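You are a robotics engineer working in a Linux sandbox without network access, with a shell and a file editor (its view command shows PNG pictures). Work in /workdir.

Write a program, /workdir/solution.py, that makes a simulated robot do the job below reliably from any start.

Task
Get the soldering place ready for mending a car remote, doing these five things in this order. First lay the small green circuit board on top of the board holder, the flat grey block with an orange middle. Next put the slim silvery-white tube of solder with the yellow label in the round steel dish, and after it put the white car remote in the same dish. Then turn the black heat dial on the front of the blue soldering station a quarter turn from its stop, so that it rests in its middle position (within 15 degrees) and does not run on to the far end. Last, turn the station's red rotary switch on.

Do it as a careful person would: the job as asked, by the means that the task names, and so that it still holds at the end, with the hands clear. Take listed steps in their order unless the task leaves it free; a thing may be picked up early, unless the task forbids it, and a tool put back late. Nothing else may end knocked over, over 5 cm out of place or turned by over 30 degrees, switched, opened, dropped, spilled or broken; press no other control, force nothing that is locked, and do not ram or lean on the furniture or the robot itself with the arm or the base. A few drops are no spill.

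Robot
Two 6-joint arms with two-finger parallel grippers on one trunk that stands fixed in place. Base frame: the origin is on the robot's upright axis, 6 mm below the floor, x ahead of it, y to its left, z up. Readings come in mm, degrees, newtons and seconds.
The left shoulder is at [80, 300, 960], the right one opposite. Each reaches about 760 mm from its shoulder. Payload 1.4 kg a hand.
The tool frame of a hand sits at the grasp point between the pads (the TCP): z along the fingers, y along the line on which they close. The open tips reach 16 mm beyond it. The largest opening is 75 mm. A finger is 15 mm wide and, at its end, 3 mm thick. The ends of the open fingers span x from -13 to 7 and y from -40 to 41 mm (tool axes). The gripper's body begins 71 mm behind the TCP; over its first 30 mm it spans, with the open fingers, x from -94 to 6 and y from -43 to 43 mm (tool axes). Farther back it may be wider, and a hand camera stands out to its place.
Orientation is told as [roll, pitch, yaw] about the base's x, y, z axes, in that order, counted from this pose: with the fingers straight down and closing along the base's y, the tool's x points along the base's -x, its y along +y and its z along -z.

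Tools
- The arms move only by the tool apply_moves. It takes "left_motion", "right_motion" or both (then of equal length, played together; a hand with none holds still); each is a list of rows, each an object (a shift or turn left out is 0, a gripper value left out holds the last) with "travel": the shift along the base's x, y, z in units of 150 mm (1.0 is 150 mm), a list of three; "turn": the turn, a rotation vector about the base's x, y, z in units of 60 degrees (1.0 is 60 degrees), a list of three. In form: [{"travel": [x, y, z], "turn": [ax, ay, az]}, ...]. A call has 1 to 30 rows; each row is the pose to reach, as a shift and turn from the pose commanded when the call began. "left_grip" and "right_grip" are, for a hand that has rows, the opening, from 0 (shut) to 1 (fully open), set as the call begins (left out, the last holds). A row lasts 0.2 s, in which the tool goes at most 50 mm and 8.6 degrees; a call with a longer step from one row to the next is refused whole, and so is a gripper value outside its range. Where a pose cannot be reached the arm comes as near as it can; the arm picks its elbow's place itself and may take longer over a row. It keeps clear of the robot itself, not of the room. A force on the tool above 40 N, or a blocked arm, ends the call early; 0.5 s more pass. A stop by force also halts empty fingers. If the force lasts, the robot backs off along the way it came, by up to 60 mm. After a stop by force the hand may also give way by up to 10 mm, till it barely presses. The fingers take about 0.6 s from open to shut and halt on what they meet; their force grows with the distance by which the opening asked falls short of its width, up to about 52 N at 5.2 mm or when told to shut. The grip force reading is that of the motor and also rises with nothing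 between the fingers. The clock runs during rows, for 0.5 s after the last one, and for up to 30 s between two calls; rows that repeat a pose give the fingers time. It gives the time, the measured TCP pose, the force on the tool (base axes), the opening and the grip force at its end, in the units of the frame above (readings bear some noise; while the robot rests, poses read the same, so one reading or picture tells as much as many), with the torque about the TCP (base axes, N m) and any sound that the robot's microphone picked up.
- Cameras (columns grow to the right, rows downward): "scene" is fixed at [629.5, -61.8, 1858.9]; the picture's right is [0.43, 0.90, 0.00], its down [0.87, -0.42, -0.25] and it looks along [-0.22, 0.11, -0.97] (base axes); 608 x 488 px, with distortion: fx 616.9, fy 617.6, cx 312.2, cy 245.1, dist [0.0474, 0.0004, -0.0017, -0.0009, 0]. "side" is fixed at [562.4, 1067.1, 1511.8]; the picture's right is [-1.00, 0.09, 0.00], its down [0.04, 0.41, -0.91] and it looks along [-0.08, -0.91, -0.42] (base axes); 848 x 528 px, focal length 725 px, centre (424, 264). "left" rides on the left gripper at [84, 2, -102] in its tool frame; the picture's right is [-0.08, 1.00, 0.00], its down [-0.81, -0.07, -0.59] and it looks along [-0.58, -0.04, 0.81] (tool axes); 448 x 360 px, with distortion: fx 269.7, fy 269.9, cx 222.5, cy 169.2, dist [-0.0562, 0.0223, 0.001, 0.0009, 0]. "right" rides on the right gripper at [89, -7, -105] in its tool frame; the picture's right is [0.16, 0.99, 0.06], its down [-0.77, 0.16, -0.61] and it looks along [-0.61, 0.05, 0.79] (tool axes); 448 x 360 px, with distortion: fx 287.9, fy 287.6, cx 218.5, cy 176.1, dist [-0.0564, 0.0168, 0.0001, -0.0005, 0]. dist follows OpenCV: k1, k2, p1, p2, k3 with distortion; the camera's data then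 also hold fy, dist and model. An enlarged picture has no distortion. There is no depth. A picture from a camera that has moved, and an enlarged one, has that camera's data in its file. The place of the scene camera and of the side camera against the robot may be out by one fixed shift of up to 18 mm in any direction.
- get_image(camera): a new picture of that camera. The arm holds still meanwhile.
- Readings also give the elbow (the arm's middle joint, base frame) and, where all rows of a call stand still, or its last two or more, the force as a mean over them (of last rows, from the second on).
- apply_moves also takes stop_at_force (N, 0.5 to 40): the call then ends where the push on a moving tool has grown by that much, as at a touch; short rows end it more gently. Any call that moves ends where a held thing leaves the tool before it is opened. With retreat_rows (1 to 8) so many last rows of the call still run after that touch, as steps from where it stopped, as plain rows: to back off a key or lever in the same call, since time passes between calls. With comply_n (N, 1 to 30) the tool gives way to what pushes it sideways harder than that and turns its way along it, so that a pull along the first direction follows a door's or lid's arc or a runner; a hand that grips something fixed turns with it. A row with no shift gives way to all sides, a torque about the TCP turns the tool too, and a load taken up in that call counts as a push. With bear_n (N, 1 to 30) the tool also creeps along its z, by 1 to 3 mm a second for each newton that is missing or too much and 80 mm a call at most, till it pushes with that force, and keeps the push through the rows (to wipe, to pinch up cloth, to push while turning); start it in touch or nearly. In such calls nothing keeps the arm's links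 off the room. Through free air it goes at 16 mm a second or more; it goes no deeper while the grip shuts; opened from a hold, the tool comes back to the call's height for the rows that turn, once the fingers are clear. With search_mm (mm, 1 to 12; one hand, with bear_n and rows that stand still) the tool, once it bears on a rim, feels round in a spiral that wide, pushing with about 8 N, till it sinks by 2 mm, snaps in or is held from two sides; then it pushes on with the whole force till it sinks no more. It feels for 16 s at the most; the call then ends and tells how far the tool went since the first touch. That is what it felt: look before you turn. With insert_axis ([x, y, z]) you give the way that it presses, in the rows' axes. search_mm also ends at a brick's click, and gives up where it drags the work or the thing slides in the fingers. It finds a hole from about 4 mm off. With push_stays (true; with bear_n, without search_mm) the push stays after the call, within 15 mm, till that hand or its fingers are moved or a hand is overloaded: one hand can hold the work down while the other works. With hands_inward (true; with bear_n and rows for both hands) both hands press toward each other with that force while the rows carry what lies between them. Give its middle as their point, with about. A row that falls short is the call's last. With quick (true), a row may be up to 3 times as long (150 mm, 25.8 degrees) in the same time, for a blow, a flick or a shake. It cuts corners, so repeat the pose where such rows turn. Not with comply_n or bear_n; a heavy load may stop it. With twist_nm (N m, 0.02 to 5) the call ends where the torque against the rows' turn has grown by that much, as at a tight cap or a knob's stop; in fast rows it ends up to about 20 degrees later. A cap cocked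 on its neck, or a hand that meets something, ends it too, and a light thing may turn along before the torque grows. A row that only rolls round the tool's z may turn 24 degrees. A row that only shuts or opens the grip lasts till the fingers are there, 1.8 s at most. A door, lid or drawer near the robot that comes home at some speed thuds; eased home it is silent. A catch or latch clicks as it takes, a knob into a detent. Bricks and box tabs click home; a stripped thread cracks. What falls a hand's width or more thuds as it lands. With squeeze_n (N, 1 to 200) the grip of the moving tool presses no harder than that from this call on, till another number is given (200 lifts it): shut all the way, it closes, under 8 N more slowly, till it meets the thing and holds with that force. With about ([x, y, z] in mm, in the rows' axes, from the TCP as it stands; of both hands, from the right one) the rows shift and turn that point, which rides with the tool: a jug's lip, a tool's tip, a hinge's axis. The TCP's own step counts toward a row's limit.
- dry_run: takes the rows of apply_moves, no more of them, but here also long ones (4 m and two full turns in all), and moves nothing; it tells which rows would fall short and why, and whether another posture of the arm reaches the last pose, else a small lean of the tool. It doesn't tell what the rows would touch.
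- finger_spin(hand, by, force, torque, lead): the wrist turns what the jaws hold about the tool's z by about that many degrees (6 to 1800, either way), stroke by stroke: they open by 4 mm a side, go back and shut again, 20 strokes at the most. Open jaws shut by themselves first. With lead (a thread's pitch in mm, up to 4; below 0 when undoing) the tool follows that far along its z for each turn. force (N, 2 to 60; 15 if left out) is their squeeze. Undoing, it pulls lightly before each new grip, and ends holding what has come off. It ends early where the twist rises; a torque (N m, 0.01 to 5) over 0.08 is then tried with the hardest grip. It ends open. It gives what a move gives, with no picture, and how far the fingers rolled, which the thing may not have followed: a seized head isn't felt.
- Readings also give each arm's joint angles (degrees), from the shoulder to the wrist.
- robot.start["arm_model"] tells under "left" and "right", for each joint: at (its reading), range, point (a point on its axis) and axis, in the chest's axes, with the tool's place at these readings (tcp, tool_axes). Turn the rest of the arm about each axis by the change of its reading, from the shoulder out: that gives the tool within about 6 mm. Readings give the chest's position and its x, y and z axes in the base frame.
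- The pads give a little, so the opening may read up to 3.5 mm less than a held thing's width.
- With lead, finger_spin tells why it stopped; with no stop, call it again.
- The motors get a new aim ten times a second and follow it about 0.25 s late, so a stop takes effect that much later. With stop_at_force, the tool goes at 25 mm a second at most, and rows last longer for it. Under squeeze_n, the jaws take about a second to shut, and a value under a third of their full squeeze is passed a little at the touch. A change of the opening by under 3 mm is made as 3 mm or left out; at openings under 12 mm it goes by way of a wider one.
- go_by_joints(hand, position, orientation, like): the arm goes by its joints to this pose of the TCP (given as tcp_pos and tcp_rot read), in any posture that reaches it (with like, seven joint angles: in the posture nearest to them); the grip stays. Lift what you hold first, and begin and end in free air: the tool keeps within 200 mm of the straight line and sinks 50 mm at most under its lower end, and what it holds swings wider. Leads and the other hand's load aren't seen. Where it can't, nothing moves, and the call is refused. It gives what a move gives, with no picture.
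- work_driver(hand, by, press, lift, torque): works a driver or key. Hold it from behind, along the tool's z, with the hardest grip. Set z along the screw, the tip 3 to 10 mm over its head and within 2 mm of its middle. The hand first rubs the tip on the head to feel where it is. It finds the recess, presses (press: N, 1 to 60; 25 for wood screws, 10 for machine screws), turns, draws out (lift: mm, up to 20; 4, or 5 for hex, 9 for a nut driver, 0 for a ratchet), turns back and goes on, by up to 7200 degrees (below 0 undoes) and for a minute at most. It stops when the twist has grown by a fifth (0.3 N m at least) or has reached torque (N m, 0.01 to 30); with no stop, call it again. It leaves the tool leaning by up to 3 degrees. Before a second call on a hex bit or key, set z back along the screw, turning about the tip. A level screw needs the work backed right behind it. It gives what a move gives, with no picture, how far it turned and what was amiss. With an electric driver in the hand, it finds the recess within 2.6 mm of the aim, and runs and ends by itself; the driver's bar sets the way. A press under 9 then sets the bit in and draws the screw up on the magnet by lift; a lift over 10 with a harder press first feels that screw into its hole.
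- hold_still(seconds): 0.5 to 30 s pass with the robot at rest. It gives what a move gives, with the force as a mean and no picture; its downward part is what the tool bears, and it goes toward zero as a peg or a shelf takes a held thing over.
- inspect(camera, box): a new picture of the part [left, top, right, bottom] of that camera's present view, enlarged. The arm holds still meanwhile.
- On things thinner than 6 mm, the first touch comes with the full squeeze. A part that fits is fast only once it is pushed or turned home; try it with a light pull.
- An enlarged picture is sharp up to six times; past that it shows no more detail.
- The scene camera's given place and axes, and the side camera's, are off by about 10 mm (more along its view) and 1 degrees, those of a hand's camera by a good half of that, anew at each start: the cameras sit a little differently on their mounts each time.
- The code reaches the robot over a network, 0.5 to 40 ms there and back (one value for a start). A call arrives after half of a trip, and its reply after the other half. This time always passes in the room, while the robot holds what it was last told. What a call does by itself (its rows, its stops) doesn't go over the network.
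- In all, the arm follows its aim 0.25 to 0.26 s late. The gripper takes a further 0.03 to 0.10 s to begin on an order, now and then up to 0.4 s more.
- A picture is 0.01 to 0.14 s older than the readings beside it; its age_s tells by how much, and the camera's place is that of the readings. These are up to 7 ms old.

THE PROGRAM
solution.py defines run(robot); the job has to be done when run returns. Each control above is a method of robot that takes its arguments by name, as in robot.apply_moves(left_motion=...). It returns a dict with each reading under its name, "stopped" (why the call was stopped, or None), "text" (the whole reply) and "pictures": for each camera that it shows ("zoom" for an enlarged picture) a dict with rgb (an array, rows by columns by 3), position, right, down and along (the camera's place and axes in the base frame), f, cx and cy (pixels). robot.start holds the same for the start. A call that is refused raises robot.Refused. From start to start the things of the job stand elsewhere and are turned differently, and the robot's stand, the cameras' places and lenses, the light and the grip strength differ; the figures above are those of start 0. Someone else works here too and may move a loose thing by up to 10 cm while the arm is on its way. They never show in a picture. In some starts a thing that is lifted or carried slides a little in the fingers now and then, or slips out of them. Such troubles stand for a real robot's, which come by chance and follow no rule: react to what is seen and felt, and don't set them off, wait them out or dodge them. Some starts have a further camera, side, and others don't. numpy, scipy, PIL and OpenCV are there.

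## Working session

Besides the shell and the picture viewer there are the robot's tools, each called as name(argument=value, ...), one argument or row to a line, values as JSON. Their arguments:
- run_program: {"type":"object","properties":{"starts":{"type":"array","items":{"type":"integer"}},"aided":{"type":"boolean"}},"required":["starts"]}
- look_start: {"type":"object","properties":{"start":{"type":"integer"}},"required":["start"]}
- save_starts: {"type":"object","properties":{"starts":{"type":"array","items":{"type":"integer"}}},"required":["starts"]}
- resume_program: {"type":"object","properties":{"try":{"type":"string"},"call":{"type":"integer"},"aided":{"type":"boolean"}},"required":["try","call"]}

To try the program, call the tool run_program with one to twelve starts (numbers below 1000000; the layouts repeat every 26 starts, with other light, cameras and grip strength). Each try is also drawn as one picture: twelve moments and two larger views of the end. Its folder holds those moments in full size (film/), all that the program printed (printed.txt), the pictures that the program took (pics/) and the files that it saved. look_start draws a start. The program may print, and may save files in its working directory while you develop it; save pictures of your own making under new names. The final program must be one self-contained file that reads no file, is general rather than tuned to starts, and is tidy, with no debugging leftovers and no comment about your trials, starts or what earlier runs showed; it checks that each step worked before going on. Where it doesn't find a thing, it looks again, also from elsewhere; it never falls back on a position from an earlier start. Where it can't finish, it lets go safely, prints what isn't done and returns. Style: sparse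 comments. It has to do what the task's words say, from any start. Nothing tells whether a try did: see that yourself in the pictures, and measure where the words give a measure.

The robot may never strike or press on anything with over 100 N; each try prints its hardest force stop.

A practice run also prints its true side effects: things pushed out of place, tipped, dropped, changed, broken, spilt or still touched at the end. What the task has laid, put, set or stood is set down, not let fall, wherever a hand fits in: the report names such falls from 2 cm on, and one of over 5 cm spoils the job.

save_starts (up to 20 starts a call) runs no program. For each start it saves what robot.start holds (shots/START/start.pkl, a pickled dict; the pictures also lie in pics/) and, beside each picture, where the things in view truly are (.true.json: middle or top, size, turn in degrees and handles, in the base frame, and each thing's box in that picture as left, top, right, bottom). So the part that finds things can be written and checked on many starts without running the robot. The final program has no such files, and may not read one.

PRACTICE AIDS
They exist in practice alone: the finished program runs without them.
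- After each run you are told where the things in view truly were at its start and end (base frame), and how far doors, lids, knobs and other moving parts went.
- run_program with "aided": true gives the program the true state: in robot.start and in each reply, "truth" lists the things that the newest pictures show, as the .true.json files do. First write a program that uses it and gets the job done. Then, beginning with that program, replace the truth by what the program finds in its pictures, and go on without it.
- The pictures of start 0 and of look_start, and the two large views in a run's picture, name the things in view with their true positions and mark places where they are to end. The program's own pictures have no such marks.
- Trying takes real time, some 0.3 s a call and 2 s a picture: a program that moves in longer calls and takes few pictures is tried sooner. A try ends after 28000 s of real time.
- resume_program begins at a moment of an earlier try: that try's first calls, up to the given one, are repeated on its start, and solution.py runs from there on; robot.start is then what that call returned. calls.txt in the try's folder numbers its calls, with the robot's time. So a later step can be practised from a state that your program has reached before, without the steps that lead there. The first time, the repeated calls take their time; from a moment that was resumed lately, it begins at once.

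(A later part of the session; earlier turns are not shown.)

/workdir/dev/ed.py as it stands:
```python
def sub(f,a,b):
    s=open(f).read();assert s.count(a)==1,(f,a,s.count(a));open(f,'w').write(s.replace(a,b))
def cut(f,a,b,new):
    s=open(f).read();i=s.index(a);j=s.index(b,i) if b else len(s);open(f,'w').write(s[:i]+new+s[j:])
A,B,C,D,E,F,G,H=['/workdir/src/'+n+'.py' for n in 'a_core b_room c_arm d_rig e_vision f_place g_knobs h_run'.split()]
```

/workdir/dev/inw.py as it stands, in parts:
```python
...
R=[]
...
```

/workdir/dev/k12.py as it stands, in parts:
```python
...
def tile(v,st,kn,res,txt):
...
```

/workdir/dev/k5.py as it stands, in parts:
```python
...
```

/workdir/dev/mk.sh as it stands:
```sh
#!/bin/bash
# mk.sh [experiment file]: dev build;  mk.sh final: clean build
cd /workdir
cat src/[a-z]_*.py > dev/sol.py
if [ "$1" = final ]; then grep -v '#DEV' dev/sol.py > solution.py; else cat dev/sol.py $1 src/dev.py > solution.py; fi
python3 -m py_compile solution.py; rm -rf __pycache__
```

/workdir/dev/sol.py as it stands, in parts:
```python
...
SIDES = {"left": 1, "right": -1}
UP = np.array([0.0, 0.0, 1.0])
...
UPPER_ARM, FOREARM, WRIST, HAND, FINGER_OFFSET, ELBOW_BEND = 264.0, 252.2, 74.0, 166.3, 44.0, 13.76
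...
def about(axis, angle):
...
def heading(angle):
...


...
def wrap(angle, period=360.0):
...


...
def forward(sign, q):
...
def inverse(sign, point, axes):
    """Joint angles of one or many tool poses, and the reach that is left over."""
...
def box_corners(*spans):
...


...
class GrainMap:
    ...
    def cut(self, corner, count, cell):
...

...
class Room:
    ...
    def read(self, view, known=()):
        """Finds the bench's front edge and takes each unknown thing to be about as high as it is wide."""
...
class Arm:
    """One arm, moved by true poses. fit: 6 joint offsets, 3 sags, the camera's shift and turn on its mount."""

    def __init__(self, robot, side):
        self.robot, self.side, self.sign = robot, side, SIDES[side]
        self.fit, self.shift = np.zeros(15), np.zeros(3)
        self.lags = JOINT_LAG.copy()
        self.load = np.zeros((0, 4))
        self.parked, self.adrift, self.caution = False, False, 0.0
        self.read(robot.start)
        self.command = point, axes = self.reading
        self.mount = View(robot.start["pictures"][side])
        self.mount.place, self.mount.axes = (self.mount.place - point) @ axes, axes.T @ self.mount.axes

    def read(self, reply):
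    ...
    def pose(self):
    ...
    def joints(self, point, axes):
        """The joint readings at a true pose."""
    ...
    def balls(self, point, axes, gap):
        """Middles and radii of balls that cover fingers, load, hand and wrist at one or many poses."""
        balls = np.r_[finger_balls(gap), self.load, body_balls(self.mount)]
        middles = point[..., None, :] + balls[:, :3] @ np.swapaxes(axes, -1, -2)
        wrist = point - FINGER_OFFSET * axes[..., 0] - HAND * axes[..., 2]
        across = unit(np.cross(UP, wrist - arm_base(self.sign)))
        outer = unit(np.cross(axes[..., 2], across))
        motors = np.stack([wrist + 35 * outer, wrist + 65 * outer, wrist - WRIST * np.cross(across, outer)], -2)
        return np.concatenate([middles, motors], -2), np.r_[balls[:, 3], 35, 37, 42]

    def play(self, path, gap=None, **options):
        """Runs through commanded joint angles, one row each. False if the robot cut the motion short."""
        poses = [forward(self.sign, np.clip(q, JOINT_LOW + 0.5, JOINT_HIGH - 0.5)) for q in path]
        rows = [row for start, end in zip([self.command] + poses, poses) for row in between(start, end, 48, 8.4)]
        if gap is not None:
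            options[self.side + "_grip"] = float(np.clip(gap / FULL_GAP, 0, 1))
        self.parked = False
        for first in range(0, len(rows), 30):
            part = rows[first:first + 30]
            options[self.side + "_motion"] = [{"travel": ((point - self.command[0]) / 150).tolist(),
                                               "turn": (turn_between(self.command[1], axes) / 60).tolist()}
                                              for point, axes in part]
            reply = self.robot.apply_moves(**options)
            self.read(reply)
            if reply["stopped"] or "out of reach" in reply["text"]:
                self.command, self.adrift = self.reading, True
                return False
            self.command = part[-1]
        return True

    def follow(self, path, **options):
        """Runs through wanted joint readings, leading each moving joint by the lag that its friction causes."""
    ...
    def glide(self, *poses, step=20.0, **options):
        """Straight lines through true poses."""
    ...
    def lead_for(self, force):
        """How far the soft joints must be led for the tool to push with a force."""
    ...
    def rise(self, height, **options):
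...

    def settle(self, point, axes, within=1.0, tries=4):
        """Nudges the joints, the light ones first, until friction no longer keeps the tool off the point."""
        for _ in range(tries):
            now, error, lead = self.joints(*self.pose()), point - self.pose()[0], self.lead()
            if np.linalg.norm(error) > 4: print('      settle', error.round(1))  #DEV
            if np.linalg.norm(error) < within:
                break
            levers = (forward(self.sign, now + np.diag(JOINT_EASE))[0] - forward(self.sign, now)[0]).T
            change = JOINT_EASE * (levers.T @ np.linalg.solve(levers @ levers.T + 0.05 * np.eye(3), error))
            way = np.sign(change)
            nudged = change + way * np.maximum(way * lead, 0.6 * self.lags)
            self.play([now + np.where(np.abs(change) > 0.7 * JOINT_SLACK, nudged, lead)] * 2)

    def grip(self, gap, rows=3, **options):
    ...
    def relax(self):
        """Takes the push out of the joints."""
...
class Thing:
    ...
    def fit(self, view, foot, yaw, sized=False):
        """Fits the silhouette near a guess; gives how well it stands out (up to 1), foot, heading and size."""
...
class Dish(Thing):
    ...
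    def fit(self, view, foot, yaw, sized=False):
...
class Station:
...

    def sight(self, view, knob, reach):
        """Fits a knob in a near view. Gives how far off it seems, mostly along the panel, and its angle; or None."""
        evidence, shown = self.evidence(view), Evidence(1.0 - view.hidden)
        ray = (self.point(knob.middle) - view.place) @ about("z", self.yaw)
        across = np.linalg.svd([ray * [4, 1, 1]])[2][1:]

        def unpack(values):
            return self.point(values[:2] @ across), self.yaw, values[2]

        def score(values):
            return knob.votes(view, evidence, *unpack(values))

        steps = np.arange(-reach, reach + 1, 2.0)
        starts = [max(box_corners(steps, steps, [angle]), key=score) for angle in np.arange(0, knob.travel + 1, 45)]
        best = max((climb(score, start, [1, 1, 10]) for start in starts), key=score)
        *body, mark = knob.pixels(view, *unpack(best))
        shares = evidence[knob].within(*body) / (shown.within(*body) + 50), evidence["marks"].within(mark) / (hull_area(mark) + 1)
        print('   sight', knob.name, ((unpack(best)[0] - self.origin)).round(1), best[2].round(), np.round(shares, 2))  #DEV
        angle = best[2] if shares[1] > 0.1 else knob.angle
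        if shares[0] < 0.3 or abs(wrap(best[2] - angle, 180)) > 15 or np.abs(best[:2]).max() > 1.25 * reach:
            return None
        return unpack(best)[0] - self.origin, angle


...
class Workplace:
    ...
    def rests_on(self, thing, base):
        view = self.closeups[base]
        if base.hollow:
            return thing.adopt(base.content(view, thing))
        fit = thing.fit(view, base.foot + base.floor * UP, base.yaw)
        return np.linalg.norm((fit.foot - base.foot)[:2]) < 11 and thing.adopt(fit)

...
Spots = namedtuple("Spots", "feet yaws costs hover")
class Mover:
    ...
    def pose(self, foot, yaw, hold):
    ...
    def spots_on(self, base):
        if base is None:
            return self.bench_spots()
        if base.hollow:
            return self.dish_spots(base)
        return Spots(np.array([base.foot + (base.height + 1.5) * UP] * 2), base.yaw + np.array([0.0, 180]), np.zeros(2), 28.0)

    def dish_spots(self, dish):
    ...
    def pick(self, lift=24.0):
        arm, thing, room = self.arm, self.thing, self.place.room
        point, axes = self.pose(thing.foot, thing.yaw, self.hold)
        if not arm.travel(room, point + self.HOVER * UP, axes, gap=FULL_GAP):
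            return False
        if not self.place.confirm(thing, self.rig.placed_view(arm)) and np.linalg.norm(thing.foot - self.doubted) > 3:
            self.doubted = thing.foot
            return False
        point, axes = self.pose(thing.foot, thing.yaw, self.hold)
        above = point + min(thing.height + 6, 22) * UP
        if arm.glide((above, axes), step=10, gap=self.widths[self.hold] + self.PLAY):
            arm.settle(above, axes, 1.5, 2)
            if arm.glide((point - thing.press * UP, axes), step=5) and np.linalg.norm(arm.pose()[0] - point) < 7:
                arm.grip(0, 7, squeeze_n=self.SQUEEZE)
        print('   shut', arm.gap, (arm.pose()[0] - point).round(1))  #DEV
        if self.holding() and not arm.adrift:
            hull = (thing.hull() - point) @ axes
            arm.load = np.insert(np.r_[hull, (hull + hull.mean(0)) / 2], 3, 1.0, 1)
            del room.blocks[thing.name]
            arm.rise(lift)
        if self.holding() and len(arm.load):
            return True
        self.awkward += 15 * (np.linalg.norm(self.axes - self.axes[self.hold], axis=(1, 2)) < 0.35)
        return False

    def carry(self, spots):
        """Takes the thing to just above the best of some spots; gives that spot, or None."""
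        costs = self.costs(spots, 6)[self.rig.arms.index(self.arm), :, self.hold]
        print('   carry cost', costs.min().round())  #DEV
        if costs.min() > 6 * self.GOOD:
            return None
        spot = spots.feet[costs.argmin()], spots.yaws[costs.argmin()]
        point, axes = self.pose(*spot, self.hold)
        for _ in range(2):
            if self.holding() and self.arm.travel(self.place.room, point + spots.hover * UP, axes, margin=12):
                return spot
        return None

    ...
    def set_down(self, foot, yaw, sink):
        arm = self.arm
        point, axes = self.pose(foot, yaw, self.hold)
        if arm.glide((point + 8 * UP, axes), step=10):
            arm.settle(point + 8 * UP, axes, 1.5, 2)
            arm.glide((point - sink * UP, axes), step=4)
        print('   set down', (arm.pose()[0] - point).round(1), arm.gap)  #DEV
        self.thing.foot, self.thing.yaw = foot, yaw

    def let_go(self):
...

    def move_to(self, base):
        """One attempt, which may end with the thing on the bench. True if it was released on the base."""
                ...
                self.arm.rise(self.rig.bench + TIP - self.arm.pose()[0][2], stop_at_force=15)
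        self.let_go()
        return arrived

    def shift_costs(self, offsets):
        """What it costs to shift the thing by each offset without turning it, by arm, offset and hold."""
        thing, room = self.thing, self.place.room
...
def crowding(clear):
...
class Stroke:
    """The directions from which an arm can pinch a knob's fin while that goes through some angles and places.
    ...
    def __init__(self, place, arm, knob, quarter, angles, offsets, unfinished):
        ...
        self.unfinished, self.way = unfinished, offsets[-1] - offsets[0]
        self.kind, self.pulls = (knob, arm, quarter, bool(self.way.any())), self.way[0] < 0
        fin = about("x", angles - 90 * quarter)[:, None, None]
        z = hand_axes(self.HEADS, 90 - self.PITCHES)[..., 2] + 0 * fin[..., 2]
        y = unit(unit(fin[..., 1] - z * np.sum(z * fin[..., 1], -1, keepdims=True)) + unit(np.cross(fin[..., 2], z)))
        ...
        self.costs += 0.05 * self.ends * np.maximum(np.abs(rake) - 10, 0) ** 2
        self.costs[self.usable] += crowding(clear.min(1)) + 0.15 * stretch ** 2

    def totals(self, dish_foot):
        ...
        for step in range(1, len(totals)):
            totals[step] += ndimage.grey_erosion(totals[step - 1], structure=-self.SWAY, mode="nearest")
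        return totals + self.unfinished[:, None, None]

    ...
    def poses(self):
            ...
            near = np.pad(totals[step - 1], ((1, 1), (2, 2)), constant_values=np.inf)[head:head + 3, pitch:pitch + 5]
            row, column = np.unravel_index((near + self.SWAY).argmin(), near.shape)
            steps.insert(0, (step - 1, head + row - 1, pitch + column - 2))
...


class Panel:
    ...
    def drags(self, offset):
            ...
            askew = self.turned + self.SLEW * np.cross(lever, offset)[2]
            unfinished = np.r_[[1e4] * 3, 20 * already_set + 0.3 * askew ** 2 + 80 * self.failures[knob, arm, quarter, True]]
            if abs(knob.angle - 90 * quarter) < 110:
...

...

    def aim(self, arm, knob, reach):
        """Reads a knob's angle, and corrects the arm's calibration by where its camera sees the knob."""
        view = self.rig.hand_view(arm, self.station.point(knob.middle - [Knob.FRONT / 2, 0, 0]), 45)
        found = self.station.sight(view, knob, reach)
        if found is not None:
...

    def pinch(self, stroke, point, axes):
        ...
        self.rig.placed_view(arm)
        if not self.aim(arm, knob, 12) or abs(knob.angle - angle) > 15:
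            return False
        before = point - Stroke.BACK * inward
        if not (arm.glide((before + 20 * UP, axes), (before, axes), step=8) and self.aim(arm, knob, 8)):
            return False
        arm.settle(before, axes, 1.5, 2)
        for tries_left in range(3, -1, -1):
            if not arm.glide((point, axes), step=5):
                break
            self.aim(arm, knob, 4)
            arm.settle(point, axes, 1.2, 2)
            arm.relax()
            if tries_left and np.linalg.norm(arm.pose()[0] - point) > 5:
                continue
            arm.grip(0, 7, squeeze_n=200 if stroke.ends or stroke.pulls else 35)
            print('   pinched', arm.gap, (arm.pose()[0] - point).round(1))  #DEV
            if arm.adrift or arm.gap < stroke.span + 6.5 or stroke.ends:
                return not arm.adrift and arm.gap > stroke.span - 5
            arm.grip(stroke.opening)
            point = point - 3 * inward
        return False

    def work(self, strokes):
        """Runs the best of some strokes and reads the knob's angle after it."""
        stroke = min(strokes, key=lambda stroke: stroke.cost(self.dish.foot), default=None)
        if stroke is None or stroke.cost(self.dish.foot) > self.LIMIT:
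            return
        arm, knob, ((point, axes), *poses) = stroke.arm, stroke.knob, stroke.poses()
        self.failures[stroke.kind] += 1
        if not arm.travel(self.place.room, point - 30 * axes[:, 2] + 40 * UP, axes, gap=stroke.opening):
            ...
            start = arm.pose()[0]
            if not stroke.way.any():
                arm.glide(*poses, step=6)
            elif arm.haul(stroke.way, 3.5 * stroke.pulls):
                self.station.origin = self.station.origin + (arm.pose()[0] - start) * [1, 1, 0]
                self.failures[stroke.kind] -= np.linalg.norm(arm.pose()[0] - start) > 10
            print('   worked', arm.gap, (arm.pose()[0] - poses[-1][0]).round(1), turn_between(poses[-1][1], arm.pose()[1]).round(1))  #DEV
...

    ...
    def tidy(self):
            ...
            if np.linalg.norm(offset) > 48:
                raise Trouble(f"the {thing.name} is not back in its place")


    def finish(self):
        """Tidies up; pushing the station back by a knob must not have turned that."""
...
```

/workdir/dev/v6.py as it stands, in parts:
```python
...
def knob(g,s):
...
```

View /tmp/a.png

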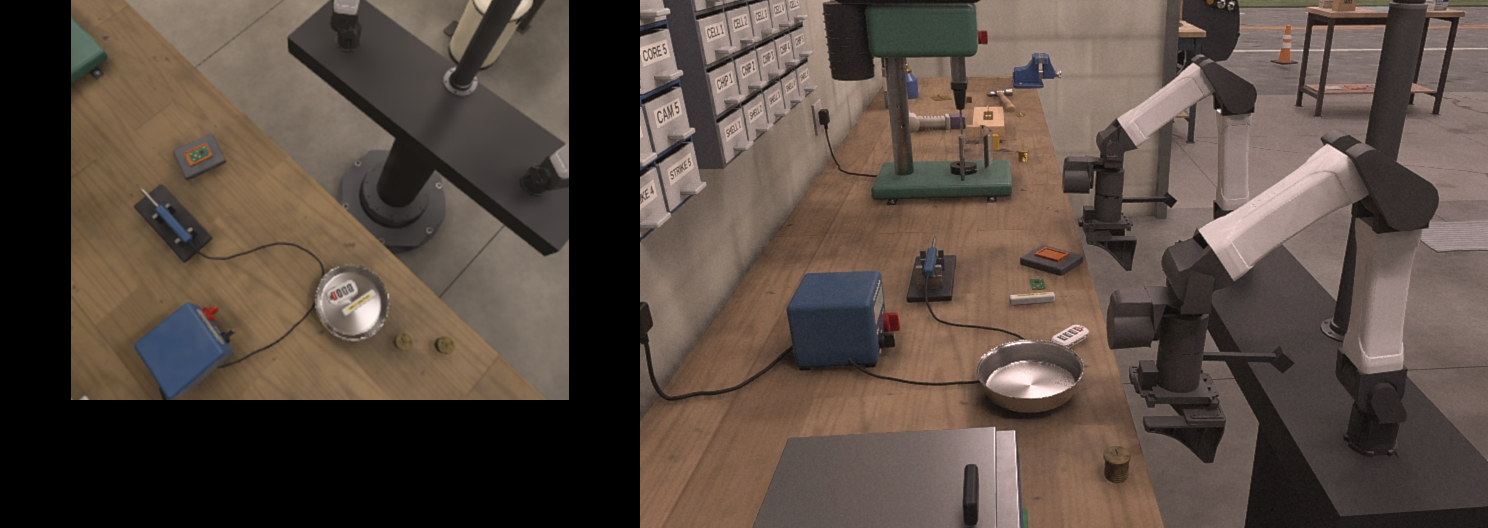

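```bash
cd /workdir; python3 - <<'E'
exec(open('dev/ed.py').read())
cut(C,'        wrist = point - FINGER_OFFSET * axes[..., 0] - HAND * axes[..., 2]\n        across','    def play(','''        q = inverse(self.sign, point, axes)[0]
        forearm = about("z", -self.sign * q[..., 0]) @ about("y", q[..., 1] + q[..., 2] - ELBOW_BEND)
        link = forearm @ about("y", q[..., 3] + ELBOW_BEND)
        wrist = point - FINGER_OFFSET * axes[..., 0] - HAND * axes[..., 2]
        further = [wrist - out * link[..., 0] for out in (35, 65)]
        further += [wrist - WRIST * link[..., 2] - back * forearm[..., 2] for back in (0, 60, 120)]
        return np.concatenate([middles, np.stack(further, -2)], -2), np.r_[balls[:, 3], 35, 37, 42, 36, 30]

''')
sub(C,'cover fingers, load, hand and wrist at','cover fingers, load, hand, wrist and forearm at')
sub(C,'''        for _ in range(tries):
            now, error''','''        within += 0.3 * max(self.STRETCHED + 6 - self.q[2], 0)
        for _ in range(tries):
            now, error''')
sub(C,'''    def __init__(self, robot, side):
        self.robot, self.side''','''    STRETCHED = 42.0  # with the elbow straighter than this, only a steady motion keeps the tool's height

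    def __init__(self, robot, side):
        self.robot, self.side''')
sub(C,'def settle(self, point, axes, within=1.0, tries=4):','def settle(self, point, within=1.5):')
sub(C,'for _ in range(tries):','for _ in range(2):')
sub(F,'arm.settle(above, axes, 1.5, 2)','arm.settle(above)')
sub(F,'arm.settle(point + 8 * UP, axes, 1.5, 2)','arm.settle(point + 8 * UP)')
# sight
sub(E,'def sight(self, view, knob, reach):','def sight(self, view, knob, reach, anew):')
sub(E,'''        starts = [max(box_corners(steps, steps, [angle]), key=score) for angle in np.arange(0, knob.travel + 1, 45)]
''','''        angles = np.arange(0, knob.travel + 1, 45) if anew else [knob.angle]
        starts = [max(box_corners(steps, steps, [angle]), key=score) for angle in angles]
''')
sub(E,'angle = best[2] if shares[1] > 0.1 else knob.angle','angle = best[2] if anew and shares[1] > 0.1 else knob.angle')
sub(G,'def aim(self, arm, knob, reach):\n        """Reads a knob\'s angle, and corrects the arm\'s calibration by where its camera sees the knob."""','def aim(self, arm, knob, reach=12, anew=True):\n        """Corrects the arm\'s calibration by where its camera sees a knob and, if asked, reads the knob\'s angle anew."""')
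sub(G,'self.station.sight(view, knob, reach)','self.station.sight(view, knob, reach, anew)')
cut(G,'        if not self.aim(arm, knob, 12) or abs','    def work(','''        before = point - Stroke.BACK * inward
        if not (self.aim(arm, knob) and abs(knob.angle - angle) < 15 and arm.glide((before + 20 * UP, axes), step=8)):
            return False
        for _ in range(3):
            if not (arm.glide((before, axes), step=6) and self.aim(arm, knob, 8, False)):
                break
            arm.settle(before)
            if not arm.glide((point, axes), step=3) or (point - arm.pose()[0]) @ inward > 7:
                break
            if stroke.ends:
                self.aim(arm, knob, 3, False)
                arm.settle(point + axes[:, 1] * ((arm.pose()[0] - point) @ axes[:, 1]), 1.2)
            if arm.q[2] > arm.STRETCHED:
                arm.relax()
            print('   at', ((arm.pose()[0] - point) @ axes).round(1), 'j3', arm.q[2])  #DEV
            if abs((arm.pose()[0] - point) @ axes[:, 0]) > 6:
                continue
            arm.grip(0, 7, squeeze_n=200 if stroke.ends or stroke.pulls else 35)
            print('   pinched', arm.gap, ((arm.pose()[0] - point) @ axes).round(1))  #DEV
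            if arm.adrift or arm.gap < stroke.span + 6.5 or stroke.ends:
                return not arm.adrift and arm.gap > stroke.span - 5
            arm.grip(stroke.opening)
            point = point - 3 * inward
        print('   no pinch', ((arm.pose()[0] - point) @ axes).round(1))  #DEV
        return False

''')
sub(G,'''            if not stroke.way.any():
                arm.glide(*poses, step=6)
''','''            if not stroke.way.any():
                if stroke.ends:  # jaws that slipped off the ends and shut would throw the knob a detent too far
                    arm.grip(arm.gap - 4.5)
                arm.glide(*poses, step=6)
''')
sub(G,'        self.aim(arm, knob, 12)\n','        self.aim(arm, knob)\n')
sub(G,"self.kind, self.pulls = (knob, arm, quarter, bool(self.way.any())), self.way[0] < 0\n","self.kind, self.pulls = (knob, arm, quarter, bool(self.way.any())), self.way[0] < 0\n        self.sway = self.SWAY * (1e4 if self.way.any() else 1)\n")
sub(G,'structure=-self.SWAY','structure=-self.sway')
sub(G,'(near + self.SWAY)','(near + self.sway)')
sub(G,'crowding(clear.min(1)) + 0.15 * stretch ** 2','crowding(clear.min(1)) + 0.15 * stretch ** 2 + 2.5 * np.maximum(stretch - 7, 0) ** 2')
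sub(G,'80 * self.failures[knob, arm, quarter, True]]','35 * self.failures[knob, arm, quarter, True] ** 2]')
sub(G,'''is not back in its place")


''','''is not back in its place")

''')
# board
sub(F,'''        return Spots(np.array([base.foot + (base.height + 1.5) * UP] * 2), base.yaw + np.array([0.0, 180]), np.zeros(2), 28.0)
''','''        askew = np.add.outer([0.0, 180], [0, 45, 67, 90, 113, 135]).ravel()
        feet = np.tile(base.foot + (base.height + 1.5) * UP, (len(askew), 1))
        return Spots(feet, base.yaw + askew, 200.0 * (askew % 180 > 0), 28.0)
''')
sub(F,'''    def move_to(self, base):''','''    def seat(self, holder):
        """Rubs the board round with the shut fingers, so that an edge on the tray's rim drops in."""
        arm = self.arm
        point, axes = self.pose(holder.foot + holder.floor * UP, self.thing.yaw, self.hold)
        if arm.glide((point + 14 * UP, axes), step=8, gap=0):
            arm.settle(point + 14 * UP)
            if arm.glide((point, axes), step=4):
                ways = heading(np.arange(0.0, 570, 30)) * np.r_[0, 0, 0.5, [1] * 15, 0][:, None]
                arm.follow([arm.joints(point + 4 * way, axes) + arm.lead_for(0.8 * way - 3 * UP) for way in ways])
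                print('   rubbed', (arm.pose()[0] - point).round(1))  #DEV
                arm.relax()
        arm.rise(60)

    def move_to(self, base):''')
sub(F,'''        self.let_go()
        return arrived
''','''        self.let_go()
        if arrived and not base.hollow and abs(wrap(self.thing.yaw - base.yaw, 180)) < 20:
            self.seat(base)
        return arrived
''')
sub(F,'''        fit = thing.fit(view, base.foot + base.floor * UP, base.yaw)
''','''        fit = thing.fit(view, base.foot + base.floor * UP, thing.yaw)
''')
E
cat > /tmp/t.py <<'E'
import sys;sys.path[:0]=['/workdir/dev','/workdir/data']
import sol,sol_021,pickle,numpy as np
class R: start=pickle.load(open('/workdir/shots/0/start.pkl','rb'))
for s in('left','right'):
  p,a=sol.forward(sol.SIDES[s],np.array([[20.,60,50,10,110,30]]))
  print(sol.Arm(R,s).balls(p,a,20)[0][0,-5:].round().tolist(),sol_021.Arm(R,s).balls(p,a,20)[0][0,-3:].round().tolist())
E
dev/mk.sh; python3 /tmp/t.py; cd dev; python3 k5.py
```

```text
[[606.0, 101.0, 1058.0], [620.0, 96.0, 1084.0], [529.0, 129.0, 1065.0], [473.0, 150.0, 1071.0], [417.0, 170.0, 1078.0]] [[606.0, 101.0, 1058.0], [620.0, 96.0, 1084.0], [529.0, 129.0, 1065.0]]
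[[606.0, -101.0, 1058.0], [620.0, -96.0, 1084.0], [529.0, -129.0, 1065.0], [473.0, -150.0, 1071.0], [417.0, -170.0, 1078.0]] [[606.0, -101.0, 1058.0], [620.0, -96.0, 1084.0], [529.0, -129.0, 1065.0]]
0 S[752 95]0 D[526 208] 1850 [0 0][0 0] | ll1 c85 j35 | lh1 c99 j31
1 S[710 176]4 D[543 255] 1000 [ 0 38][0 0] | ll0 c41 j40 | lh0 c8 j47
2 S[766 10]-6 D[504 131] 3630 [ 0 38][-59 -10] | rl0 c14 j35 | rh0 c9 j46 | ll1 c173 j50
3 S[720 170]5 D[588 249] 650 [33 19][0 0] | ll0 c8 j47 | lh0 c7 j40
4 S[742 25]-1 D[603 69] 3620 [-113 65][0 0] | ll1 c101 j33 | rh1 c83 j34
5 S[708 48]-6 D[424 161] 200 [0 0][0 0] | ll0 c8 j40 | rh0 c12 j36
6 S[736 19]-3 D[452 51] 1580 [0 0][0 0] | ll1 c86 j38 | rh0 c73 j28
7 S[808 43]-6 D[577 147] 6830 [33 19][-98 -17] | ll0 c75 j29 | rh0 c8 j43 | ll-1 c385 j25
8 S[744 64]-5 D[540 185] 2280 [0 0][0 0] | ll1 c115 j40 | lh1 c113 j37
9 S[792 28]-2 D[642 84] 5070 [ 0 130][-77 21] | ll0 c12 j41 | rh0 c11 j36 | ll1 c164 j37
10 S[810 246]4 D[658 284] 4700 [ 0 130][-58 16] | ll0 c9 j42 | lh0 c15 j36 | ll1 c150 j62
11 S[708 137]4 D[538 137] 1920 [-130 0][0 0] | ll0 c6 j44 | lh0 c9 j39
12 S[742 -9]-3 D[558 -30] 3170 [-130 0][0 0] | ll1 c130 j30 | rh0 c10 j38
13 S[728 178]4 D[563 259] 860 [19 33][0 0] | ll0 c24 j39 | lh0 c12 j39
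14 S[730 49]1 D[554 62] 3530 [-87 50][0 0] | ll1 c103 j47 | rh1 c85 j38
15 S[816 53]-5 D[543 167] 5520 [ 0 100][-97 26] | ll0 c7 j43 | lh0 c16 j39 | ll-1 c198 j31
16 S[790 119]6 D[522 200] 3920 [-19 33][-79 -14] | ll0 c10 j41 | lh0 c21 j37 | ll1 c169 j53
17 S[742 125]-6 D[621 201] 1470 [19 33][-20 -3] | ll0 c11 j44 | lh0 c11 j41 | ll0 c5 j40
18 S[778 221]5 D[621 259] 3490 [-87 50][0 0] | ll1 c90 j39 | lh1 c94 j33
19 S[812 83]3 D[568 152] 5210 [ 0 130][-97 26] | ll0 c7 j45 | lh0 c15 j39 | ll1 c157 j38
20 S[716 107]5 D[456 198] 880 [-17 10][0 0] | ll0 c9 j39 | lh0 c36 j37
21 S[782 113]5 D[667 201] 4600 [ 0 80][-68 18] | ll0 c8 j42 | lh0 c17 j35 | ll1 c148 j59
22 S[706 176]7 D[573 282] 180 [0 0][0 0] | ll0 c11 j52 | lh0 c7 j48
23 S[744 171]5 D[609 205] 2050 [40 69][0 0] | ll0 c15 j37 | lh0 c34 j35
24 S[720 33]3 D[492 124] 1360 [0 0][0 0] | ll1 c92 j35 | rh0 c44 j36
25 S[702 96]-3 D[517 213] 640 [-19 33][0 0] | ll0 c7 j48 | lh0 c7 j42
```

```bash
cd /workdir; cp dev/sol.py data/sol_025.py; cd dev; timeout 550 python3 smoke.py 4 2>&1 | tail -12 | cut -c1-160
```

```text
  File "/workdir/dev/sol.py", line 516, in glide
    return self.follow([self.joints(*row) for row in rows], **options)
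           ~~~~~~~~~~~^^^^^^^^^^^^^^^^^^^^^^^^^^^^^^^^^^^^^^^^^^^^^^^^
  File "/workdir/dev/sol.py", line 510, in follow
    return self.play(rows + rows[-1:], **options)
           ~~~~~~~~~^^^^^^^^^^^^^^^^^^^^^^^^^^^^^
  File "/workdir/dev/sol.py", line 494, in play
    reply = self.robot.apply_moves(**options)
  File "/workdir/dev/smoke.py", line 18, in apply_moves
    L=sys._getframe(3).f_locals;s.g[k]=L['stroke'].span if 'stroke' in L else L['self'].widths[L['self'].hold]
                                                                              ^^^^^^^^^^^^^^^^
AttributeError: 'Arm' object has no attribute 'widths'
```

```bash
cd /workdir/dev; sed -i "s/else L\['self'\].widths\[L\['self'\].hold\]/else L['self'].widths[L['self'].hold] if hasattr(L['self'],'widths') else 0/" smoke.py; timeout 550 python3 smoke.py 4 2>&1 | tail -12 | cut -c1-160
```

```text
  File "/workdir/dev/sol.py", line 1701, in track
    action(*arguments)
    ~~~~~~^^^^^^^^^^^^
  File "/workdir/dev/sol.py", line 1757, in work
    if self.pinch(stroke, point, axes):
       ~~~~~~~~~~^^^^^^^^^^^^^^^^^^^^^
  File "/workdir/dev/sol.py", line 1723, in pinch
    if not (self.aim(arm, knob) and abs(knob.angle - angle) < 15 and arm.glide((before + 20 * UP, axes), step=8)):
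            ~~~~~~~~^^^^^^^^^^^
  File "/workdir/dev/sol.py", line 1712, in aim
    found = self.station.sight(view, knob, reach, anew)
TypeError: <lambda>() takes 3 positional arguments but 4 were given
```

```bash
cd /workdir/dev; grep -n "sight" smoke.py; sed -i -E "s/(sight *= *lambda [a-z_, ]*):/\1,anew:/" smoke.py; timeout 550 python3 smoke.py 4 2>&1 | tail -5 | cut -c1-160
```

```text
30:    pl.rests_on=lambda t,b:np.linalg.norm((t.foot-b.foot)[:2])<50;pl.station.sight=lambda v,k,r:(np.zeros(3),F.ang[pl.station.knobs.index(k)])
      haul [ 45. -26.   0.] [0. 0. 0.] 4.0
      haul [ 68. -39.  -0.] [0. 0. 0.] 4.0
      haul [ 90. -52.  -0.] [0. 0. 0.] 4.0
      haul [113. -65.   0.] [0. 0. 0.] 4.0
   displaced [0. 0.] [0. 0.] [742.  25. 934.] -1 []
```

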